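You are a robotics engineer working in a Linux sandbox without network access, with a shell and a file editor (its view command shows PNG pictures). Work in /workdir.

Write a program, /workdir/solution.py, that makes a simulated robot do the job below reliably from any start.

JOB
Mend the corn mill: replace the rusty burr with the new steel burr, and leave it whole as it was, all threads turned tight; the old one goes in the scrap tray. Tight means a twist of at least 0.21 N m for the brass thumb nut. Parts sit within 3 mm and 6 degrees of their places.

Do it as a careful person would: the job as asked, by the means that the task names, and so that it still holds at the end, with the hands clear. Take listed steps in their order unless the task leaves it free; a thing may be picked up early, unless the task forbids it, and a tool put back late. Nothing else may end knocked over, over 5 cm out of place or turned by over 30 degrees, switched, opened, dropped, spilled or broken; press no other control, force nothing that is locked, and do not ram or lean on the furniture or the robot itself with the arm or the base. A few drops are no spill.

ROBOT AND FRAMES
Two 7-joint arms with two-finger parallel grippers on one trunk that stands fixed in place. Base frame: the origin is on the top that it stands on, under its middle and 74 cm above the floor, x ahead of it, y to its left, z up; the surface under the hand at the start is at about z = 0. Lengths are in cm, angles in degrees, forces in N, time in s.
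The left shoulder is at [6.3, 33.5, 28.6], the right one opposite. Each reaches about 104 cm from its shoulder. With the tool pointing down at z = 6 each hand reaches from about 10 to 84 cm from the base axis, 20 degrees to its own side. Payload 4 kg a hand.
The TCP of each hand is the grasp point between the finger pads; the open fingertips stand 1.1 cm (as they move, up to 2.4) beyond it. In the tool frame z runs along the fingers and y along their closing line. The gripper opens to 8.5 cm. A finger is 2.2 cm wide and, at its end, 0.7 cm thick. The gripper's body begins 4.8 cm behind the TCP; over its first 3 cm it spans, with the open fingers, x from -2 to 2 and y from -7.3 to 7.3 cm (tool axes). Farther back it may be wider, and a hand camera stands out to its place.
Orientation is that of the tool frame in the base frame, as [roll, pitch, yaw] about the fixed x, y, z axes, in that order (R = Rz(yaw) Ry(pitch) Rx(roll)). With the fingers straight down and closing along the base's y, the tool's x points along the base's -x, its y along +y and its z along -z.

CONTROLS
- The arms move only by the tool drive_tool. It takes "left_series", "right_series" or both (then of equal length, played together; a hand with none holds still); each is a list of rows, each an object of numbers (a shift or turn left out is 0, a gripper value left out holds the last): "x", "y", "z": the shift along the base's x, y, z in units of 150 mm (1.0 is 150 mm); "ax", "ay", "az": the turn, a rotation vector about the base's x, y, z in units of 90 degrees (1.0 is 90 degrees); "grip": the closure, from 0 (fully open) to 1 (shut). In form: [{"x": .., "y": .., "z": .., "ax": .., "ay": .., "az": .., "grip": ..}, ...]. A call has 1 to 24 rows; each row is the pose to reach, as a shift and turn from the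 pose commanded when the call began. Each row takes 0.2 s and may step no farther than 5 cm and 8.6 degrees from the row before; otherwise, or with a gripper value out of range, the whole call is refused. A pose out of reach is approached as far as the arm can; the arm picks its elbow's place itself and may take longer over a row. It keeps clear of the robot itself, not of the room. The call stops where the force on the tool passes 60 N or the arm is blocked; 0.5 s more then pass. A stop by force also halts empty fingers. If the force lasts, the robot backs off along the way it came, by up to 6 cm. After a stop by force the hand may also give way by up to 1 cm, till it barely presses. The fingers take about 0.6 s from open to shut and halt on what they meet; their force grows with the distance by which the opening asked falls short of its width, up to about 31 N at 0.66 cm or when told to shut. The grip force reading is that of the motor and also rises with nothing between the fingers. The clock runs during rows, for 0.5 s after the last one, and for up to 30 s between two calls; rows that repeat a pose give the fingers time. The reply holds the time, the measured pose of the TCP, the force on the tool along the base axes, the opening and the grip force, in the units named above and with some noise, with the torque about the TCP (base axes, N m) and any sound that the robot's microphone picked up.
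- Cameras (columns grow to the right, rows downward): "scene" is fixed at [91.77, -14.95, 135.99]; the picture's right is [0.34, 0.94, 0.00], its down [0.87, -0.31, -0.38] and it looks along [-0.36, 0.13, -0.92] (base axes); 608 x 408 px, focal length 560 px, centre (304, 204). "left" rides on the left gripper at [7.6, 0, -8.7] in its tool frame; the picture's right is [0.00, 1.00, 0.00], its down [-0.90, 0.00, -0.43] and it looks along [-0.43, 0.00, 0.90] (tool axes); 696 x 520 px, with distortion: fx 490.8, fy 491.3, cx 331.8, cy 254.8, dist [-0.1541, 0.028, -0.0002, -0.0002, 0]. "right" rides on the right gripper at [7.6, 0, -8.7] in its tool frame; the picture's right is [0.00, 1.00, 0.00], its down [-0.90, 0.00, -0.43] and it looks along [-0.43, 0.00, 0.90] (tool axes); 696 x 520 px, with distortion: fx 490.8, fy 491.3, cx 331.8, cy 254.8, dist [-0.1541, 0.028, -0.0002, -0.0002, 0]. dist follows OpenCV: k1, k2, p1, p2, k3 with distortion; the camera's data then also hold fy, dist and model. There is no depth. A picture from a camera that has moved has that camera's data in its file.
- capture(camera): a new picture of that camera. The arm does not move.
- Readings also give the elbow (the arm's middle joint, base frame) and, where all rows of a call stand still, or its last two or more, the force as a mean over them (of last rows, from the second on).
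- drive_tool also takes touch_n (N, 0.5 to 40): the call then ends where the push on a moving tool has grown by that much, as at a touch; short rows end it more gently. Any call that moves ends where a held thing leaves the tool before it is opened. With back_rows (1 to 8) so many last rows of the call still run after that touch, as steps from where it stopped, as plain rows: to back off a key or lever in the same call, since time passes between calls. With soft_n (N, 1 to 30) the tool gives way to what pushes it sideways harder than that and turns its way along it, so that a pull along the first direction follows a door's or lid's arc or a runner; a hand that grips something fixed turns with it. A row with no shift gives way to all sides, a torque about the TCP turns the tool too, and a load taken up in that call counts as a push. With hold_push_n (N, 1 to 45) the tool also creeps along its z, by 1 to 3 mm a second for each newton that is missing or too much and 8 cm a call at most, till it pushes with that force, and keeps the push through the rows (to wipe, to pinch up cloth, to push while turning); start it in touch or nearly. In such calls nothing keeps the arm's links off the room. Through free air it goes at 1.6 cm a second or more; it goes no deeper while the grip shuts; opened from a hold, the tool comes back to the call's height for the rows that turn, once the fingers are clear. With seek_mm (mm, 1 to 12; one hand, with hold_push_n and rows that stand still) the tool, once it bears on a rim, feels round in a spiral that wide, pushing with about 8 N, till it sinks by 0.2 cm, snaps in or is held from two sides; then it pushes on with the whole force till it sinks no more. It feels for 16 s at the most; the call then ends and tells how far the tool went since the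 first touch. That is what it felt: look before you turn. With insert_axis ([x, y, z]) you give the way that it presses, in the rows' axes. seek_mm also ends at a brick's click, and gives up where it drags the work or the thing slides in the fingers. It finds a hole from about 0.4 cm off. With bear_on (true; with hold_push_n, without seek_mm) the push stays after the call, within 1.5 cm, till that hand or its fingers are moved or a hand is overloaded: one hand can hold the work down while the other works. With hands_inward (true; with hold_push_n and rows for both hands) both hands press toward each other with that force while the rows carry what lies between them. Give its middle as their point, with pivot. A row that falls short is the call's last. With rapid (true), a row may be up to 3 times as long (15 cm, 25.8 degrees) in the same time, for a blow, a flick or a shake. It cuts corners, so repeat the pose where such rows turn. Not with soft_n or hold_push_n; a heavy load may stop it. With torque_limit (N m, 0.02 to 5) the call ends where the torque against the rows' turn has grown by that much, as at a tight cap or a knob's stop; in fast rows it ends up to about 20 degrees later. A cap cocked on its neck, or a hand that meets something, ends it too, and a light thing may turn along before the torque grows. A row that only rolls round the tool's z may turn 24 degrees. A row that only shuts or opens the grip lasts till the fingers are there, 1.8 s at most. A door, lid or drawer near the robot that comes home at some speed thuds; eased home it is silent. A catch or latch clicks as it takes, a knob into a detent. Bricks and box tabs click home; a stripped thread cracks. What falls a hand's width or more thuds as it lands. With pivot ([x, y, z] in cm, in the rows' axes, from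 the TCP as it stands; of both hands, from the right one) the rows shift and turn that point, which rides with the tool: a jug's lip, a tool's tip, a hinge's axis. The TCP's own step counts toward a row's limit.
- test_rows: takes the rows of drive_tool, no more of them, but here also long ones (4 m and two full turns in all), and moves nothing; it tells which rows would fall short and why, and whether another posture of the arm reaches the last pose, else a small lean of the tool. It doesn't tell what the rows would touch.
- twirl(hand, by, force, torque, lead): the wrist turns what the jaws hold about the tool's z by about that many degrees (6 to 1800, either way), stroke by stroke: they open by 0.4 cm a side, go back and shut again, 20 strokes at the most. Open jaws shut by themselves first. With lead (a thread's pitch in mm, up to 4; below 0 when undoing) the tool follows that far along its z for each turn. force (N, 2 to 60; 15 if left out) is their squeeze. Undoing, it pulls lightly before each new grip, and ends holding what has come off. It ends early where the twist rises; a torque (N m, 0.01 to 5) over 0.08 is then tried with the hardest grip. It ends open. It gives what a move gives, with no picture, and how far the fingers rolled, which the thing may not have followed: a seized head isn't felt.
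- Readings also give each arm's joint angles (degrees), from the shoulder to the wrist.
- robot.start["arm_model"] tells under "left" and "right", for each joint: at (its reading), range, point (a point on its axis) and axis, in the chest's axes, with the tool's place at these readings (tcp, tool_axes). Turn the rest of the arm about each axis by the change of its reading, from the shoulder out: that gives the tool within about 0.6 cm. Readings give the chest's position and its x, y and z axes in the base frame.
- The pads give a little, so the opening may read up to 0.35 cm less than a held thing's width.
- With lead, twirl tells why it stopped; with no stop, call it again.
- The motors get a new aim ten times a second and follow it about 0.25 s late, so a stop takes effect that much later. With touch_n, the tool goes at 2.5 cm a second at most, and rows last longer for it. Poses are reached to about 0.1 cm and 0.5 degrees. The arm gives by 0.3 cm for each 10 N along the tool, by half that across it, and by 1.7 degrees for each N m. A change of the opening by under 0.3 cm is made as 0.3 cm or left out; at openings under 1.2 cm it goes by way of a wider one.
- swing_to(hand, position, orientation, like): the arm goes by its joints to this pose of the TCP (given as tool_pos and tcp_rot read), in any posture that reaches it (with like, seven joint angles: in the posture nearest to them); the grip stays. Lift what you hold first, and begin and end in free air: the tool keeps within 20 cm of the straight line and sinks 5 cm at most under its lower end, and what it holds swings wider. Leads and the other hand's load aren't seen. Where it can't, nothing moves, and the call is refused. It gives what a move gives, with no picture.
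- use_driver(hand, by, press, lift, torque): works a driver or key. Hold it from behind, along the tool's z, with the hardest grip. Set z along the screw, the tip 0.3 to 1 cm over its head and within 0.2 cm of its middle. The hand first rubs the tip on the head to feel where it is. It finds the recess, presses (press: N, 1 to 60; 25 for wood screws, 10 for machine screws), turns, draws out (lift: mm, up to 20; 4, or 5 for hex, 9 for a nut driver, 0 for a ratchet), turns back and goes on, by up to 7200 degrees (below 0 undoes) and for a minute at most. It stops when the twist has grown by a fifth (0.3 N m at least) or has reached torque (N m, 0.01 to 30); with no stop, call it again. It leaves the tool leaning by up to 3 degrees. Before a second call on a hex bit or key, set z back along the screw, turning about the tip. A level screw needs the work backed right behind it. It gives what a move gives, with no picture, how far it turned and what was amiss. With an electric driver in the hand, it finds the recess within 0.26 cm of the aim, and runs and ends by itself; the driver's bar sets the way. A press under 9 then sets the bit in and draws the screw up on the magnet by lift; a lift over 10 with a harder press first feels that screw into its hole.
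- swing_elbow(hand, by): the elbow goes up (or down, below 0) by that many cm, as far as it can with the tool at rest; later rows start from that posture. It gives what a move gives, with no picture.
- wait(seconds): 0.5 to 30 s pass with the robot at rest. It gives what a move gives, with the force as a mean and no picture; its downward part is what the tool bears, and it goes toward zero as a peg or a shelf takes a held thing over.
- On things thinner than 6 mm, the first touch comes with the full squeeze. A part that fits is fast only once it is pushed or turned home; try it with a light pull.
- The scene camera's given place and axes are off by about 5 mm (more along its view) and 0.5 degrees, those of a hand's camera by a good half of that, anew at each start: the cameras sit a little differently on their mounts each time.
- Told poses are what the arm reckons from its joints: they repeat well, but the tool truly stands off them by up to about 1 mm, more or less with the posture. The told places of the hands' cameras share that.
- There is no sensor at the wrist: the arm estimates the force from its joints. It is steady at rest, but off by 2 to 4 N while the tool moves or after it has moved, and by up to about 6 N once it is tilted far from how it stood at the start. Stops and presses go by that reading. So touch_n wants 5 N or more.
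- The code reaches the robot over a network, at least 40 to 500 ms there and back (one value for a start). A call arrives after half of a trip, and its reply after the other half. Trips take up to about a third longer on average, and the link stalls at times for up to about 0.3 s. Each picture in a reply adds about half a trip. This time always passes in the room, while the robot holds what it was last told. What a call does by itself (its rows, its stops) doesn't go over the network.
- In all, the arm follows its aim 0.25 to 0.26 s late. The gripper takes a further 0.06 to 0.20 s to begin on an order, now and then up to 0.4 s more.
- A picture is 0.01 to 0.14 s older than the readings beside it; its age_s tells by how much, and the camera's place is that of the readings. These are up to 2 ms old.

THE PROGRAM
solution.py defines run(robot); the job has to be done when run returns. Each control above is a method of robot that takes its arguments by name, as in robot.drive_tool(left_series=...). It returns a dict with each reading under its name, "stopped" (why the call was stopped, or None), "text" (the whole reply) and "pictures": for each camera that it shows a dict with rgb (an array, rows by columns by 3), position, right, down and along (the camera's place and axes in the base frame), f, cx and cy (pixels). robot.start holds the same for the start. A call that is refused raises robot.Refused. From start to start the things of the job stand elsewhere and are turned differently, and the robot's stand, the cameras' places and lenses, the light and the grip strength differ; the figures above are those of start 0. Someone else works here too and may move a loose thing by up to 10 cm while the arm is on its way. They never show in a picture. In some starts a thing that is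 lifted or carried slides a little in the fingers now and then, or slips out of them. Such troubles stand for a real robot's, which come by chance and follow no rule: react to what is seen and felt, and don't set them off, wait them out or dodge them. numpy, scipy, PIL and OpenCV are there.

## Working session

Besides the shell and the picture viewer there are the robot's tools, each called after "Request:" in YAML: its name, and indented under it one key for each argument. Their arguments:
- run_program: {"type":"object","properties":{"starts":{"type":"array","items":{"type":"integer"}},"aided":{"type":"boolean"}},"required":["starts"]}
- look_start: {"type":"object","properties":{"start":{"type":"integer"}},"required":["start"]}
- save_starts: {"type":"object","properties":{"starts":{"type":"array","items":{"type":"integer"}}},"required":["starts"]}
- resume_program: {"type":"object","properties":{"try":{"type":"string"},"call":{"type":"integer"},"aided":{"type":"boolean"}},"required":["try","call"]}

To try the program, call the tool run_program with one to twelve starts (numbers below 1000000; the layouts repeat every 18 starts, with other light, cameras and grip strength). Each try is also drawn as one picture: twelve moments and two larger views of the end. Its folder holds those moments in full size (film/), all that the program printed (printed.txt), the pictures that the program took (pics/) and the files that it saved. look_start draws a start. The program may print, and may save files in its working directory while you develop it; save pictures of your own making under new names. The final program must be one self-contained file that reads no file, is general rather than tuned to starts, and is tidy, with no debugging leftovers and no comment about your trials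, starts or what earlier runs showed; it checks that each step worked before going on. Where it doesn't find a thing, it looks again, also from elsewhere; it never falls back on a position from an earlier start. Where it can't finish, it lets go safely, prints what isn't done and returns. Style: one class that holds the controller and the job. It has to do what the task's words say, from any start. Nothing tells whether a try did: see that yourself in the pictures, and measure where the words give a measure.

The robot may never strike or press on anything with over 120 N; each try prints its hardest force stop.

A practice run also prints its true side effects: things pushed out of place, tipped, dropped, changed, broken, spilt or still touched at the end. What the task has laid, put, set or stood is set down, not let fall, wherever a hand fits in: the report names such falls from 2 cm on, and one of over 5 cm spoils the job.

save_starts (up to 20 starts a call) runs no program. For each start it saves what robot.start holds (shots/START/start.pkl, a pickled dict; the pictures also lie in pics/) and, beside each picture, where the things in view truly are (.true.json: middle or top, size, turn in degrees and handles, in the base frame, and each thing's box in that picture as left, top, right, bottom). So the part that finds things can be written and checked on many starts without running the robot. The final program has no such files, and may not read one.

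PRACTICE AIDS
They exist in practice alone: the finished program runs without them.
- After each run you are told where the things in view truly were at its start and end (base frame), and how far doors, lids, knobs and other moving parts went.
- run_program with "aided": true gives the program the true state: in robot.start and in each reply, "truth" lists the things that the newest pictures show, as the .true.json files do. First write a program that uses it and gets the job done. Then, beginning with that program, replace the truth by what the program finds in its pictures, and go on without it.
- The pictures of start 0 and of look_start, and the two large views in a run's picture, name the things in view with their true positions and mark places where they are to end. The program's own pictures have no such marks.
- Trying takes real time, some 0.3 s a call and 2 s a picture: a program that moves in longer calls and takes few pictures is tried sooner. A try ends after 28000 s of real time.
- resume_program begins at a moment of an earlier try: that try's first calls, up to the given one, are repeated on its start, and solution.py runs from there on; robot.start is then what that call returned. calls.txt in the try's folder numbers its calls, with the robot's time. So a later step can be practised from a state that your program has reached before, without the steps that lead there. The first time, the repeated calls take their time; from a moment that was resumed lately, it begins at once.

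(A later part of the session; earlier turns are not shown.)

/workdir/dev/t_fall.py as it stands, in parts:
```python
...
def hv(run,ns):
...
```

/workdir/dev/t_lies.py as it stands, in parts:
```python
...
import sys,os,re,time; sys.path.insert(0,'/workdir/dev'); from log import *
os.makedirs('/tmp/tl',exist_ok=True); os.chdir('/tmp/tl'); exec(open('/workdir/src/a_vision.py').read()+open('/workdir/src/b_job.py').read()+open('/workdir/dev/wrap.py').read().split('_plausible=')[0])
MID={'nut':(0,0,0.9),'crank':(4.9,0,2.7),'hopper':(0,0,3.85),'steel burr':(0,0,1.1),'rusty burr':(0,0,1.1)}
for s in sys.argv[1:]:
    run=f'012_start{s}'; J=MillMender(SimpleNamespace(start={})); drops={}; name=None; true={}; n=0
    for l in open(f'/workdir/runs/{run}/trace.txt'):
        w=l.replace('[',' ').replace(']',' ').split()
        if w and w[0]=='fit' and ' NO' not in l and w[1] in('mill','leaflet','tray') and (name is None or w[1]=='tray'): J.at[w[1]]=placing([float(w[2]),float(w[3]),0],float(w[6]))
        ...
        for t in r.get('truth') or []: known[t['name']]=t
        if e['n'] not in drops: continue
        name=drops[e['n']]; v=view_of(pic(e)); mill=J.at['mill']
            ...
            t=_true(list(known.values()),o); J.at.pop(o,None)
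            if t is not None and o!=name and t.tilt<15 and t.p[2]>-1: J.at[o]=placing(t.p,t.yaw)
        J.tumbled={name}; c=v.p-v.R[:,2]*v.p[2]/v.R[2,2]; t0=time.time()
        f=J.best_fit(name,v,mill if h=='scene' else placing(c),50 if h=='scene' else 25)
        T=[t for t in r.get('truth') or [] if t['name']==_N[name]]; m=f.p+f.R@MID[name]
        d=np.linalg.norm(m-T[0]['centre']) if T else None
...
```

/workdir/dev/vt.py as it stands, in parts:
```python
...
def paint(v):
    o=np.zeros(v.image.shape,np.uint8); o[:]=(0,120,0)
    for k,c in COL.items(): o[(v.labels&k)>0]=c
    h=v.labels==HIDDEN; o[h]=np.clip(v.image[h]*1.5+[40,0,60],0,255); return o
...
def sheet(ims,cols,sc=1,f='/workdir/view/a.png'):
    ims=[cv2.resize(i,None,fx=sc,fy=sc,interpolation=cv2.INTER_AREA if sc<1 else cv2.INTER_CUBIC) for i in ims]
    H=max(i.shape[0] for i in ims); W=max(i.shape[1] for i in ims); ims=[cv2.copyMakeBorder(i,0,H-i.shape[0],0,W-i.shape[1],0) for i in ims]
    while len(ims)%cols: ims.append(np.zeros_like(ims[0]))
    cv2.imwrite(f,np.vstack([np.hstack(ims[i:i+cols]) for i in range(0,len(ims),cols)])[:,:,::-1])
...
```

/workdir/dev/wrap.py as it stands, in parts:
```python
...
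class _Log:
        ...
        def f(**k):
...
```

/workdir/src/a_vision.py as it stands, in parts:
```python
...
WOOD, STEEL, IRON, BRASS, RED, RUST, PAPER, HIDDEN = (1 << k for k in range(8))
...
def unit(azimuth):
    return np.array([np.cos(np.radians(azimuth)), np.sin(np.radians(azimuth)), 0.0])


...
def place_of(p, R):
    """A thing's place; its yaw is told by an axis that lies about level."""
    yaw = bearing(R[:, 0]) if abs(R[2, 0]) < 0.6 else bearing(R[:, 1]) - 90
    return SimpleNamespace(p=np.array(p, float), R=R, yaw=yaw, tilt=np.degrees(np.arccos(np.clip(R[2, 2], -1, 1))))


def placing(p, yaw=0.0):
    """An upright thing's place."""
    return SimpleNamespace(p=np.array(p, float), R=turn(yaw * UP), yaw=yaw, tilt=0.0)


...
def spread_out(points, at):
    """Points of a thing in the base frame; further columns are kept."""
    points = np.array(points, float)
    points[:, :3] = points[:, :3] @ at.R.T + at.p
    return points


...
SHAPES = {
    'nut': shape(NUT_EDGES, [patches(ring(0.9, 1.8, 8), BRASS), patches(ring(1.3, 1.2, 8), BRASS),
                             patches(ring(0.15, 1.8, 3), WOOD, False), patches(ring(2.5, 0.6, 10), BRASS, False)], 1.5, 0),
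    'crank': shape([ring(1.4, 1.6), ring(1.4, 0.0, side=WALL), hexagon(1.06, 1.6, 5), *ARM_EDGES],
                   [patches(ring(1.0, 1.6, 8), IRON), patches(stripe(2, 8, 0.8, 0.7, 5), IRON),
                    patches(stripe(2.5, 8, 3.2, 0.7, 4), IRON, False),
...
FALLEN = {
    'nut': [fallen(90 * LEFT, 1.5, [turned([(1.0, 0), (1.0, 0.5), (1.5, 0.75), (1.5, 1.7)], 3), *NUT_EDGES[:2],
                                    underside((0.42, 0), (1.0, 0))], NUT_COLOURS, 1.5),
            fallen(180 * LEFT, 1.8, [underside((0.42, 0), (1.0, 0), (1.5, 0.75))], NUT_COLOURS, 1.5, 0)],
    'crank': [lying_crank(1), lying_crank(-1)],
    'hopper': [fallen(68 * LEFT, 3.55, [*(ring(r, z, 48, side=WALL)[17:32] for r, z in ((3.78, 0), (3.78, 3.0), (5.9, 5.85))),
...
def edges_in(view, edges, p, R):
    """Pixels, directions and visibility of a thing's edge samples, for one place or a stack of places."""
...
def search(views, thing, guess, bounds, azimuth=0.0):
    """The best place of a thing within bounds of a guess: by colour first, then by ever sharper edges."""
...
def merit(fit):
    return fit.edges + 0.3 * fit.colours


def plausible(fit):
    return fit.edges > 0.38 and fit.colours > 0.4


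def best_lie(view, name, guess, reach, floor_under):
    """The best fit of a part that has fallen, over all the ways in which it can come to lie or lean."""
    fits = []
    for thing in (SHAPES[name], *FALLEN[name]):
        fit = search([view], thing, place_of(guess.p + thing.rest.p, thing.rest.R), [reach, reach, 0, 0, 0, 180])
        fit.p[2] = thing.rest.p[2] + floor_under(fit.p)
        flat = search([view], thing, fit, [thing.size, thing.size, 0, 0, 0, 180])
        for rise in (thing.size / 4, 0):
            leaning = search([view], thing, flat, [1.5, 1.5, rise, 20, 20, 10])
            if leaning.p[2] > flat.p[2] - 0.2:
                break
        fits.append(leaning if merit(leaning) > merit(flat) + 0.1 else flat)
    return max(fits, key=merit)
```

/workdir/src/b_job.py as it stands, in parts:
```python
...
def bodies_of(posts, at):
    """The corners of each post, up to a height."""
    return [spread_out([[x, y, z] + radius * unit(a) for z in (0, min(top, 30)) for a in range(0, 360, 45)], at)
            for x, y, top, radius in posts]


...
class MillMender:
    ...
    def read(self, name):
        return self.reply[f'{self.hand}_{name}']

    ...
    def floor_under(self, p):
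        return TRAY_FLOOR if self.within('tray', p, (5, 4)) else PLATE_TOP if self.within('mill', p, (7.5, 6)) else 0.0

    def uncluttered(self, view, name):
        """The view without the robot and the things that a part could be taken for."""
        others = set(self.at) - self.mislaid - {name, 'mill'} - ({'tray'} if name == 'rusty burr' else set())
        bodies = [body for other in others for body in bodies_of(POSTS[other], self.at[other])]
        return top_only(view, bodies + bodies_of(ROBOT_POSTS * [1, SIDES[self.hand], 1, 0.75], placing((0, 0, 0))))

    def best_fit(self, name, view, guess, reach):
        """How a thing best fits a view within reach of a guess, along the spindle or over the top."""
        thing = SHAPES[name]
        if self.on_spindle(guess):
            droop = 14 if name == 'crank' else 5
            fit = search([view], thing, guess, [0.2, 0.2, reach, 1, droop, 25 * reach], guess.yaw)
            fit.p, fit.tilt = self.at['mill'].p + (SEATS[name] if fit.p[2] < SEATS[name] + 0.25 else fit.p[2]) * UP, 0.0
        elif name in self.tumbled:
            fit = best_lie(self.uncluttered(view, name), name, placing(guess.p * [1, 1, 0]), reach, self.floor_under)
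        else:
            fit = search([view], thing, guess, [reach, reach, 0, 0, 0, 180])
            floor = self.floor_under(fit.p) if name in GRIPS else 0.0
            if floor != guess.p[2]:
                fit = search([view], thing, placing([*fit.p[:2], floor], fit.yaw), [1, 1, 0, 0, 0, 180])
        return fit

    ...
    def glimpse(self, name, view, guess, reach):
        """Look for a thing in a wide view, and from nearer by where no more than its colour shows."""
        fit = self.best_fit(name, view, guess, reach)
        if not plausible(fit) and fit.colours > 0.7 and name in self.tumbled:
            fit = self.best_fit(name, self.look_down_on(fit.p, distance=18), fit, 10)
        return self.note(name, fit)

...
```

```bash
cd /workdir/dev && (timeout 570 python t_lies.py 36 37 38 39 40 41 > /tmp/l1.txt 2>&1 & timeout 570 python t_lies.py 42 43 44 45 46 47 > /tmp/l2.txt 2>&1; wait); cat /tmp/l1.txt /tmp/l2.txt | wc -l;  cat /tmp/l1.txt /tmp/l2.txt | grep -c " OK "; grep -h FALSE /tmp/l1.txt /tmp/l2.txt; echo; grep -hv " OK " /tmp/l1.txt /tmp/l2.txt | grep -v unseen
```

```text
247
165
36 56 ri nut z43 tilt 90 e0.46 c0.46 OK true 0 z17 d17.6 FALSE 1s
36 63 ri nut z40 tilt 90 e0.41 c0.43 OK true 0 z17 d17.8 FALSE 1s
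37 54 ri nut z43 tilt 90 e0.49 c0.76 OK true 10 z1 d12.6 FALSE 2s
37 127 ri rusty burr z43 tilt 0 e0.53 c1.00 OK true 180 z1 d0.1 FALSE 1s
37 129 ri rusty burr z43 tilt 0 e0.51 c0.75 OK true 180 z1 d0.1 FALSE 1s
37 130 sc rusty burr z109 tilt 0 e0.44 c1.00 OK true 180 z1 d0.3 FALSE 1s
37 132 ri rusty burr z24 tilt 0 e0.51 c1.00 OK true 180 z1 d0.0 FALSE 2s
37 134 ri rusty burr z23 tilt 0 e0.54 c1.00 OK true 180 z1 d0.0 FALSE 1s
37 136 ri rusty burr z23 tilt 0 e0.53 c0.94 OK true 180 z1 d0.0 FALSE 1s
38 84 sc crank z122 tilt 82 e0.57 c0.72 OK true 13 z18 d23.5 FALSE 3s
38 127 sc hopper z122 tilt 8 e0.52 c0.85 OK true 9 z4 d3.9 FALSE 2s
38 167 sc steel burr z122 tilt 90 e0.69 c0.61 OK true 0 z1 d4.0 FALSE 2s
39 59 ri nut z33 tilt 90 e0.47 c0.77 OK true 5 z11 d11.7 FALSE 2s
39 80 ri crank z43 tilt 82 e0.49 c0.94 OK true 78 z2 d2.5 FALSE 3s
39 102 ri hopper z43 tilt 177 e0.53 c0.75 OK true 180 z2 d2.4 FALSE 2s
39 105 sc hopper z100 tilt 180 e0.59 c0.72 OK true 180 z2 d2.3 FALSE 2s
39 128 sc rusty burr z100 tilt 0 e0.42 c0.66 OK true 0 z7 d6.2 FALSE 1s
39 130 ri rusty burr z30 tilt 0 e0.43 c0.59 OK true 0 z7 d5.5 FALSE 1s
39 132 ri rusty burr z29 tilt 0 e0.40 c0.69 OK true 0 z7 d5.9 FALSE 2s
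41 54 ri nut z43 tilt 180 e0.87 c1.00 OK unseen [ 52. -30.   1.] FALSE 2s
41 56 ri nut z43 tilt 90 e0.47 c0.43 OK unseen [ 43. -35.   2.] FALSE 1s
41 57 sc nut z90 tilt 0 e0.61 c0.88 OK unseen [ 52. -29.   1.] FALSE 1s
41 59 ri nut z23 tilt 180 e0.67 c1.00 OK unseen [ 52. -30.   1.] FALSE 2s
41 61 ri nut z22 tilt 180 e0.60 c1.00 OK unseen [ 52. -30.   1.] FALSE 2s
41 83 ri crank z43 tilt 82 e0.66 c1.00 OK unseen [ 48. -11.   2.] FALSE 3s
41 84 sc crank z90 tilt 82 e0.56 c0.78 OK unseen [ 8. 14.  2.] FALSE 2s
41 106 ri hopper z43 tilt 0 e0.82 c0.96 OK unseen [ 35. -17.   4.] FALSE 2s
41 108 ri hopper z40 tilt 0 e0.86 c1.00 OK unseen [ 35. -17.   4.] FALSE 2s
41 109 sc hopper z90 tilt 0 e0.75 c1.00 OK unseen [ 34. -16.   4.] FALSE 2s
41 113 ri hopper z22 tilt 0 e0.84 c1.00 OK unseen [ 35. -17.   4.] FALSE 2s
41 116 ri hopper z22 tilt 0 e0.87 c1.00 OK unseen [ 35. -17.   4.] FALSE 2s
41 131 ri rusty burr z42 tilt 0 e0.90 c0.92 OK unseen [ 55. -23.   1.] FALSE 1s
41 133 ri rusty burr z42 tilt 0 e0.94 c1.00 OK unseen [ 55. -23.   1.] FALSE 1s
41 134 sc rusty burr z90 tilt 90 e0.47 c0.88 OK unseen [ 55. -23.   3.] FALSE 2s
41 136 ri rusty burr z21 tilt 0 e0.88 c0.88 OK unseen [ 55. -23.   1.] FALSE 1s
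41 138 ri rusty burr z22 tilt 0 e0.92 c1.00 OK unseen [ 55. -23.   1.] FALSE 1s
41 140 ri rusty burr z22 tilt 0 e0.91 c1.00 OK unseen [ 55. -23.   1.] FALSE 2s
42 57 sc nut z101 tilt 180 e0.40 c1.00 OK true 90 z2 d1.0 FALSE 2s
42 79 ri crank z43 tilt 90 e0.39 c0.85 OK true 12 z17 d15.7 FALSE 2s
43 78 ri crank z43 tilt 0 e0.46 c1.00 OK true 160 z1 d2.6 FALSE 2s
43 81 sc crank z78 tilt 0 e0.49 c1.00 OK true 160 z1 d2.2 FALSE 2s
43 83 ri crank z24 tilt 17 e0.64 c0.92 OK true 160 z1 d10.7 FALSE 3s
43 85 ri crank z24 tilt 16 e0.68 c0.55 OK true 160 z1 d3.0 FALSE 3s
43 87 ri crank z24 tilt 16 e0.70 c0.86 OK true 159 z1 d2.9 FALSE 3s
43 104 sc hopper z78 tilt 68 e0.64 c0.73 OK true 0 z4 d3.4 FALSE 2s
43 127 sc rusty burr z78 tilt 90 e0.39 c0.61 OK true 0 z7 d7.4 FALSE 2s
43 129 ri rusty burr z30 tilt 0 e0.47 c0.62 OK true 0 z7 d5.5 FALSE 2s
43 150 sc steel burr z78 tilt 180 e0.61 c1.00 OK true 0 z1 d0.5 FALSE 2s
44 59 ri nut z41 tilt 90 e0.47 c0.43 OK true 0 z17 d17.3 FALSE 2s
44 63 ri nut z41 tilt 94 e0.51 c0.86 OK true 0 z17 d17.3 FALSE 2s
45 54 ri nut z43 tilt 90 e0.43 c0.86 OK true 90 z10 d10.9 FALSE 2s
45 56 ri nut z43 tilt 90 e0.49 c0.86 OK true 90 z10 d10.7 FALSE 2s
46 57 le nut z43 tilt 90 e0.64 c0.76 OK true 90 z10 d10.1 FALSE 2s
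46 58 sc nut z104 tilt 180 e0.47 c0.43 OK true 90 z10 d41.5 FALSE 2s
46 60 le nut z33 tilt 90 e0.52 c0.63 OK true 90 z10 d10.5 FALSE 2s
46 64 le nut z33 tilt 90 e0.47 c0.71 OK true 90 z10 d10.6 FALSE 2s
46 80 le crank z43 tilt 82 e0.39 c0.88 OK true 90 z1 d2.5 FALSE 2s
46 81 sc crank z104 tilt 0 e0.39 c1.00 OK true 90 z1 d41.0 FALSE 2s
46 104 sc hopper z104 tilt 68 e0.65 c0.85 OK true 67 z5 d1.6 FALSE 2s
46 129 sc rusty burr z104 tilt 0 e0.64 c0.77 OK true 0 z7 d5.7 FALSE 2s
46 131 le rusty burr z30 tilt 0 e0.44 c0.82 OK true 0 z7 d5.5 FALSE 2s
46 135 le rusty burr z30 tilt 0 e0.47 c0.68 OK true 0 z7 d5.5 FALSE 1s
47 75 sc crank z104 tilt 82 e0.50 c0.93 OK true 12 z18 d32.1 FALSE 2s
47 81 ri crank z40 tilt 82 e0.39 c0.69 OK true 12 z18 d16.0 FALSE 2s
47 121 sc hopper z104 tilt 68 e0.55 c0.56 OK true 69 z5 d36.0 FALSE 2s
47 144 sc rusty burr z104 tilt 0 e0.55 c1.00 OK true 0 z1 d1.6 FALSE 2s
47 170 sc steel burr z104 tilt 90 e0.42 c0.80 OK unseen [14. -9.  3.] FALSE 2s
47 175 ri steel burr z23 tilt 77 e0.43 c1.00 OK unseen [ 47. -10.   3.] FALSE 2s

36 54 ri nut z43 tilt 90 e0.70 c0.00 no true 0 z17 d17.0  1s
36 57 sc nut z104 tilt 71 e0.45 c0.21 no true 0 z17 d65.9  1s
36 59 ri nut z40 tilt 84 e0.44 c0.14 no true 0 z17 d16.6  1s
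36 61 ri nut z40 tilt 90 e0.50 c0.39 no true 0 z17 d16.7  2s
37 80 ri crank z43 tilt 82 e0.27 c1.00 hint true 78 z2 d2.1  2s
38 60 sc nut z122 tilt 0 e0.24 c0.62 no true 0 z1 d32.5  2s
38 81 ri crank z43 tilt 82 e0.18 c1.00 hint true 13 z18 d16.2  3s
38 83 ri crank z43 tilt 82 e0.28 c0.77 hint true 13 z18 d19.6  2s
38 86 ri crank z40 tilt 82 e0.32 c0.66 no true 13 z18 d16.3  3s
38 88 ri crank z40 tilt 0 e0.23 c1.00 hint true 13 z18 d14.7  2s
38 90 ri crank z40 tilt 82 e0.33 c0.68 no true 13 z18 d17.2  2s
38 147 ri rusty burr z43 tilt 90 e0.21 c0.85 hint true 90 z-71 d509.7  2s
38 149 ri rusty burr z43 tilt 90 e0.28 c0.58 no true 90 z-71 d762.6  2s
38 150 sc rusty burr z122 tilt 90 e0.43 c0.31 no true 90 z-71 d777.0  2s
39 54 ri nut z43 tilt 90 e0.55 c0.00 no true 5 z11 d12.1  2s
39 56 ri nut z43 tilt 90 e0.53 c0.29 no true 5 z11 d13.1  2s
39 57 sc nut z100 tilt 90 e0.21 c0.38 no true 5 z11 d41.9  2s
39 61 ri nut z32 tilt 90 e0.22 c0.71 hint true 5 z11 d15.7  2s
39 63 ri nut z32 tilt 90 e0.42 c0.00 no true 5 z11 d11.5  2s
39 78 ri crank z43 tilt 82 e0.31 c0.38 no true 78 z2 d35.9  3s
39 104 ri hopper z43 tilt 68 e0.21 c0.93 hint true 180 z2 d5.7  2s
39 107 ri hopper z23 tilt 180 e0.35 c0.41 no true 180 z2 d2.2  2s
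39 109 ri hopper z23 tilt 68 e0.37 c0.86 hint true 180 z2 d11.5  3s
39 111 ri hopper z23 tilt 180 e0.37 c0.53 no true 180 z2 d2.1  2s
39 125 ri rusty burr z43 tilt 0 e0.36 c0.88 hint true 0 z7 d5.7  2s
39 127 ri rusty burr z43 tilt 0 e0.38 c0.92 hint true 0 z7 d5.7  1s
39 134 ri rusty burr z29 tilt 3 e0.35 c0.66 no true 0 z7 d5.8  1s
40 54 ri nut z43 tilt 90 e0.40 c0.00 no true 0 z17 d16.9  2s
40 56 ri nut z40 tilt 90 e0.30 c0.25 no true 0 z17 d18.3  2s
40 57 sc nut z106 tilt 90 e0.32 c0.50 no true 0 z17 d56.0  2s
40 59 ri nut z40 tilt 90 e0.37 c0.12 no true 0 z17 d16.8  1s
40 61 ri nut z40 tilt 90 e0.34 c0.00 no true 0 z17 d16.7  2s
40 63 ri nut z40 tilt 90 e0.31 c0.00 no true 0 z17 d16.7  2s
42 54 ri nut z43 tilt 90 e0.55 c0.14 no true 90 z2 d38.8  2s
42 56 ri nut z43 tilt 0 e0.25 c0.81 hint true 90 z2 d0.8  1s
42 81 ri crank z43 tilt 82 e0.19 c0.92 hint true 12 z17 d14.7  2s
42 82 sc crank z101 tilt 0 e0.20 c0.83 hint true 12 z17 d50.0  2s
42 84 ri crank z40 tilt 0 e0.20 c0.92 hint true 12 z17 d13.7  2s
42 86 ri crank z40 tilt 82 e0.36 c0.62 no true 12 z17 d15.5  2s
42 88 ri crank z40 tilt 82 e0.37 c0.77 hint true 12 z17 d15.4  2s
42 122 ri hopper z43 tilt 180 e0.13 c0.64 no true 180 z4 d7.1  2s
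42 124 ri hopper z43 tilt 68 e0.32 c0.62 no true 180 z4 d4.5  2s
42 172 ri steel burr z43 tilt 90 e0.19 c0.88 hint true 0 z1 d13.5  2s
43 54 ri nut z43 tilt 90 e0.61 c0.00 no true 0 z1 d20.9  2s
43 80 ri crank z43 tilt 82 e0.26 c0.42 no true 160 z1 d29.1  3s
43 101 ri hopper z43 tilt 161 e0.30 c0.42 no true 0 z4 d36.5  2s
43 103 ri hopper z43 tilt 68 e0.20 c0.75 hint true 0 z4 d38.0  2s
43 124 ri rusty burr z43 tilt 0 e0.32 c0.88 hint true 0 z7 d5.7  2s
43 126 ri rusty burr z43 tilt 0 e0.35 c0.92 hint true 0 z7 d5.7  1s
43 131 ri rusty burr z29 tilt 90 e0.27 c0.94 hint true 0 z7 d4.5  2s
43 133 ri rusty burr z29 tilt 0 e0.38 c0.62 no true 0 z7 d5.8  2s
43 149 ri steel burr z43 tilt 90 e0.29 c0.67 no true 0 z1 d17.3  2s
44 54 ri nut z43 tilt 90 e0.31 c0.09 no true 0 z17 d16.8  2s
44 56 ri nut z43 tilt 90 e0.50 c0.25 no true 0 z17 d17.7  2s
44 57 sc nut z105 tilt 180 e0.28 c0.21 no true 0 z17 d47.2  2s
44 61 ri nut z41 tilt 90 e0.33 c0.43 no true 0 z17 d17.7  2s
45 57 sc nut z106 tilt 90 e0.43 c0.39 no true 90 z10 d39.2  2s
45 59 ri nut z33 tilt 90 e0.27 c0.51 no true 90 z10 d14.0  2s
45 61 ri nut z32 tilt 180 e0.13 c0.66 no true 90 z10 d21.7  2s
45 63 ri nut z32 tilt 90 e0.17 c1.00 hint true 90 z10 d12.8  2s
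46 55 le nut z41 tilt 180 e0.13 c0.57 no true 90 z10 d15.0  2s
46 62 le nut z32 tilt 90 e0.13 c0.43 no true 90 z10 d15.4  2s
46 78 le crank z40 tilt 82 e0.23 c0.56 no true 90 z1 d38.7  3s
46 85 le crank z23 tilt 82 e0.32 c0.88 hint true 90 z1 d4.6  3s
46 126 le rusty burr z40 tilt 0 e0.38 c0.71 hint true 0 z7 d6.1  1s
46 128 le rusty burr z43 tilt 0 e0.34 c0.92 hint true 0 z7 d5.7  1s
46 133 le rusty burr z29 tilt 90 e0.27 c1.00 hint true 0 z7 d4.5  2s
47 54 ri nut z43 tilt 90 e0.50 c0.26 no true 89 z-72 d372.6  1s
47 56 ri nut z40 tilt 90 e0.31 c0.29 no true 90 z-72 d378.8  1s
47 57 sc nut z104 tilt 180 e0.23 c0.36 no true 90 z-72 d427.6  1s
47 72 ri crank z43 tilt 82 e0.32 c0.92 hint true 12 z18 d15.9  2s
47 74 ri crank z40 tilt 82 e0.17 c0.92 hint true 12 z18 d17.3  2s
47 77 ri crank z41 tilt 73 e0.24 c0.93 hint true 12 z18 d15.4  2s
47 79 ri crank z40 tilt 82 e0.34 c0.92 hint true 12 z18 d15.8  2s
47 118 ri hopper z40 tilt 68 e0.26 c0.64 no true 69 z5 d20.8  2s
```

```bash
cd /workdir/dev && python - <<'E'
s=open('t_lies.py').read()
s=s.replace("for s in sys.argv[1:]:\n","ims=[]\nfor s in sys.argv[1:]:\n    s,_,only=s.partition(':')\n")
s=s.replace("if e['n'] not in drops: continue","if e['n'] not in drops or only and str(e['n']) not in only.split(','): continue")
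s+='''        if only:
            im=v.image.astype(np.uint8); u=J.uncluttered(v,name); im[u.labels==HIDDEN]=im[u.labels==HIDDEN]*[0.7,0.7,1]
            th=min([SHAPES[name],*FALLEN[name]],key=lambda t:np.abs(t.rest.R[2]-f.R[2]).sum()); uv,_,seen=edges_in(u,th.edges,f.p,f.R)
            for a in uv[seen]: cv2.circle(im,tuple(map(int,a*8)),6,(0,255,0),-1,cv2.LINE_AA,3)
            cv2.putText(im,f"{s}:{e['n']}",(5,20),0,0.6,(255,255,0),2); ims.append(cv2.resize(im,(696,520)))
if ims:
    while len(ims)%3: ims.append(ims[0]*0)
    cv2.imwrite('/workdir/view/a.png',np.vstack([np.hstack(ims[i:i+3]) for i in range(0,len(ims),3)])[:,:,::-1])
'''
open('t_lies.py','w').write(s)
E
python t_lies.py 37:54 39:59 44:63 45:56 46:57,85 47:175 42:54 39:107
```

```text
37 54 ri nut z43 tilt 90 e0.49 c0.76 OK true 10 z1 d12.6 FALSE 2s
39 59 ri nut z33 tilt 90 e0.47 c0.77 OK true 5 z11 d11.7 FALSE 2s
44 63 ri nut z41 tilt 94 e0.51 c0.86 OK true 0 z17 d17.3 FALSE 2s
45 56 ri nut z43 tilt 90 e0.49 c0.86 OK true 90 z10 d10.7 FALSE 2s
46 57 le nut z43 tilt 90 e0.64 c0.76 OK true 90 z10 d10.1 FALSE 2s
46 85 le crank z23 tilt 82 e0.32 c0.88 hint true 90 z1 d4.6  3s
47 175 ri steel burr z23 tilt 77 e0.43 c1.00 OK unseen [ 47. -10.   3.] FALSE 2s
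42 54 ri nut z43 tilt 90 e0.55 c0.14 no true 90 z2 d38.8  2s
39 107 ri hopper z23 tilt 180 e0.35 c0.41 no true 180 z2 d2.2  2s
```

View /workdir/view/a.png

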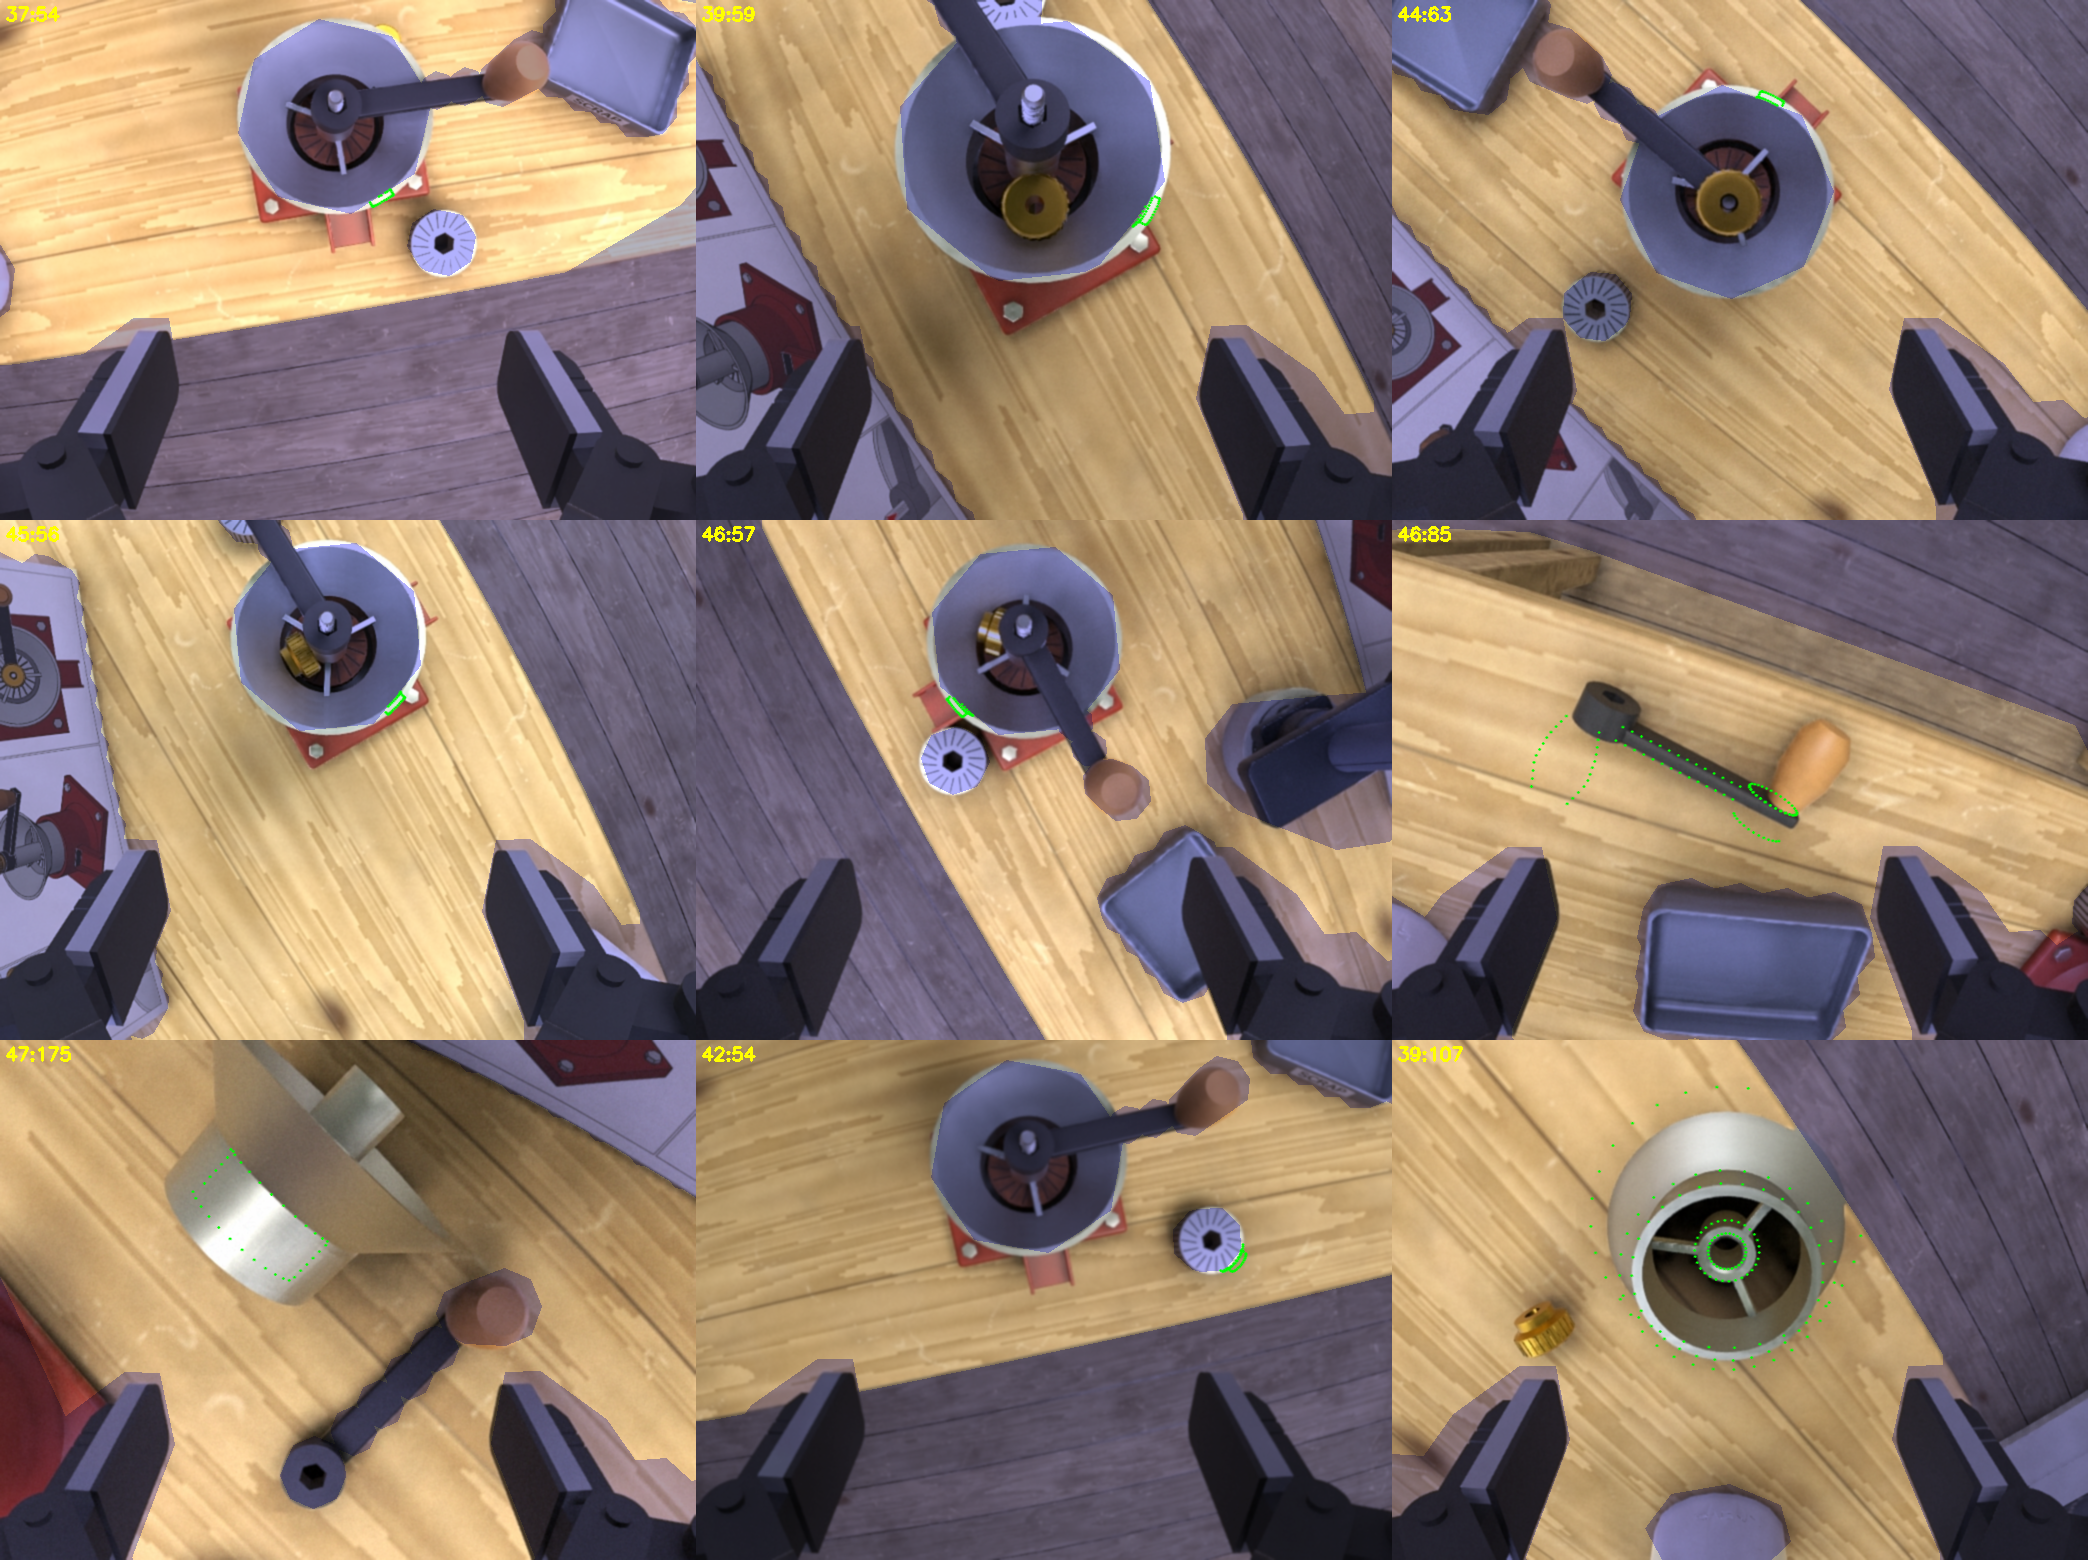

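```bash
cd /workdir && python - <<'E'
s=open('src/a_vision.py').read()
def rep(a,b):
    global s
    assert s.count(a)==1,(s.count(a),a)
    s=s.replace(a,b)
i=s.index("def best_lie(")
s=s[:i]+'''def best_lie(view, name, guess, reach, floor_under):
    """The best fit of a part that has fallen, over all the ways in which it can come to lie or lean."""
    fits = []
    for thing in (SHAPES[name], *FALLEN[name]):
        start = place_of(guess.p * [1, 1, 0] + thing.rest.p, thing.rest.R)
        fit = search([view], thing, start, [reach, reach, 0, 0, 0, 180])
        fit.p[2] = thing.rest.p[2] + floor_under(fit.p)
        fit = search([view], thing, fit, [1.5 * thing.size, 1.5 * thing.size, 0, 0, 0, 180])
        if guess.tilt > 6 and np.linalg.norm(guess.R[2] - thing.rest.R[2]) < 0.45:
            as_before = search([view], thing, guess, [2, 2, 0, 0, 0, 20])
            fit = as_before if merit(as_before) > merit(fit) - 0.08 else fit
        for rise in (thing.size / 4, 0):
            leaning = search([view], thing, fit, [1.5, 1.5, rise, 20, 20, 10])
            if leaning.p[2] > thing.rest.p[2] - 0.2:
                break
        fits.append(leaning if merit(leaning) > merit(fit) + 0.1 else fit)
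    return max(fits, key=merit)
'''
open('src/a_vision.py','w').write(s)
s=open('src/b_job.py').read()
rep("name, placing(guess.p * [1, 1, 0]), reach, self.floor_under)","name, guess, reach, self.floor_under)")
rep('''    """The corners of each post, up to a height."""
    return [spread_out([[x, y, z] + radius * unit(a) for z in (0, min(top, 30)) for a in range(0, 360, 45)], at)
            for x, y, top, radius in posts]''','''    """The corners of a prism round each post."""
    return [spread_out([[x, y, z] + (radius + 0.4) * unit(a) for z in (0, min(top, 30)) for a in range(0, 360, 24)], at)
            for x, y, top, radius in posts]''')
rep('''        """Look for a thing in a wide view, and from nearer by where no more than its colour shows."""
        fit = self.best_fit(name, view, guess, reach)
        if not plausible(fit) and fit.colours > 0.7 and name in self.tumbled:
''','''        """Look for a thing in a wide view. How a fallen part lies takes a second look from near by."""
        fit = self.best_fit(name, view, guess, reach)
        if name in self.tumbled and fit.colours > 0.4:
''')
rep("if name in self.tumbled and fit.colours > 0.4:\n","if name in self.tumbled and (plausible(fit) or fit.colours > 0.7):\n")
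open('src/b_job.py','w').write(s)
s=open('dev/t_lies.py').read()
s=s.replace("if t is not None and o!=name and t.tilt<15 and t.p[2]>-1: J.at[o]=placing(t.p,t.yaw)","if t is not None and o!=name and t.tilt<15 and t.p[2]>-1: J.at[o]=placing(t.p,t.yaw)\n            elif o in FOUND and o!=name: J.at[o]=FOUND[o]")
s=s.replace("drops={};","drops={}; FOUND={};").replace("        T=[t for t in r.get","        if plausible(f) and v.p[2]<28: FOUND[name]=f\n        T=[t for t in r.get")
open('dev/t_lies.py','w').write(s)
E
cd dev;  (timeout 570 python t_lies.py 36 37 38 39 40 41 > /tmp/l1.txt 2>&1 & timeout 570 python t_lies.py 42 43 44 45 46 47 > /tmp/l2.txt 2>&1; wait); cat /tmp/l1.txt /tmp/l2.txt | wc -l;  cat /tmp/l1.txt /tmp/l2.txt | grep -c " OK "; grep -h FALSE /tmp/l1.txt /tmp/l2.txt | grep -v "^41\| sc \|true 180 z1 d0"; echo; grep -hv " OK " /tmp/l1.txt /tmp/l2.txt | grep -v "unseen\| z1[0178] d\| z7 d\| z-7"
```

```text
247
152
39 78 ri crank z43 tilt 82 e0.41 c0.43 OK true 78 z2 d35.9 FALSE 3s
39 80 ri crank z43 tilt 82 e0.49 c0.94 OK true 78 z2 d2.3 FALSE 3s
39 102 ri hopper z43 tilt 177 e0.53 c0.75 OK true 180 z2 d2.4 FALSE 3s
39 130 ri rusty burr z30 tilt 0 e0.44 c0.59 OK true 0 z7 d5.5 FALSE 1s
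39 132 ri rusty burr z29 tilt 0 e0.40 c0.69 OK true 0 z7 d5.9 FALSE 2s
42 88 ri crank z40 tilt 82 e0.43 c0.62 OK true 12 z17 d15.5 FALSE 3s
43 80 ri crank z43 tilt 82 e0.44 c0.43 OK true 160 z1 d28.5 FALSE 3s
43 83 ri crank z24 tilt 14 e0.58 c1.00 OK true 160 z1 d10.7 FALSE 3s
43 85 ri crank z24 tilt 89 e0.63 c0.65 OK true 160 z1 d2.9 FALSE 3s
43 87 ri crank z24 tilt 92 e0.67 c1.00 OK true 159 z1 d2.2 FALSE 3s
43 129 ri rusty burr z30 tilt 0 e0.47 c0.62 OK true 0 z7 d5.5 FALSE 2s
46 80 le crank z43 tilt 82 e0.39 c0.94 OK true 90 z1 d2.2 FALSE 3s
46 131 le rusty burr z30 tilt 0 e0.44 c0.82 OK true 0 z7 d5.5 FALSE 2s
46 133 le rusty burr z29 tilt 0 e0.38 c0.62 OK true 0 z7 d5.8 FALSE 2s
46 135 le rusty burr z30 tilt 0 e0.47 c0.68 OK true 0 z7 d5.5 FALSE 2s
47 81 ri crank z40 tilt 82 e0.44 c0.62 OK true 12 z18 d16.0 FALSE 3s

37 54 ri nut z43 tilt 90 e0.35 c0.93 hint true 10 z1 d21.5  2s
37 80 ri crank z43 tilt 82 e0.26 c1.00 hint true 78 z2 d2.1  3s
38 60 sc nut z122 tilt 90 e0.39 c0.23 no true 0 z1 d10.4  2s
39 104 ri hopper z43 tilt 68 e0.21 c0.93 hint true 180 z2 d5.7  2s
39 107 ri hopper z23 tilt 180 e0.35 c0.41 no true 180 z2 d2.2  2s
39 109 ri hopper z23 tilt 68 e0.38 c0.92 hint true 180 z2 d11.6  3s
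39 111 ri hopper z23 tilt 180 e0.37 c0.53 no true 180 z2 d2.1  3s
42 54 ri nut z43 tilt 0 e0.38 c0.00 no true 90 z2 d32.1  2s
42 56 ri nut z43 tilt 90 e0.35 c0.86 hint true 90 z2 d0.2  2s
42 57 sc nut z101 tilt 180 e0.36 c0.92 hint true 90 z2 d1.0  2s
42 122 ri hopper z43 tilt 180 e0.13 c0.64 no true 180 z4 d7.1  2s
42 124 ri hopper z43 tilt 68 e0.29 c0.69 no true 180 z4 d4.6  2s
42 172 ri steel burr z43 tilt 90 e0.19 c0.88 hint true 0 z1 d13.5  2s
43 54 ri nut z43 tilt 90 e0.47 c0.00 no true 0 z1 d20.3  2s
43 78 ri crank z43 tilt 88 e0.37 c0.83 hint true 160 z1 d3.6  3s
43 101 ri hopper z43 tilt 68 e0.24 c0.73 hint true 0 z4 d37.7  2s
43 103 ri hopper z43 tilt 68 e0.27 c0.60 no true 0 z4 d37.3  2s
43 149 ri steel burr z43 tilt 90 e0.42 c0.33 no true 0 z1 d22.2  2s
46 78 le crank z40 tilt 79 e0.42 c0.29 no true 90 z1 d40.5  3s
46 85 le crank z23 tilt 82 e0.32 c0.88 hint true 90 z1 d4.6  3s
47 118 ri hopper z40 tilt 68 e0.29 c0.73 hint true 69 z5 d20.9  2s
```

```bash
cd /workdir/dev && cat > t_k.py <<'E'
from t_fall import *
ims=[]
for run,ns in (('012_start46',[80,83,85,87]),('012_start39',[80,83,88]),('012_start37',[82,85,87]),('012_start43',[83]),('012_start41',[83])):
    for v in hv(run,ns):
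        ims+=[np.hstack([v.image.astype(np.uint8),paint(v)])]
sheet(ims,3,0.5)
E
python t_k.py
```

```text
(no output)
```

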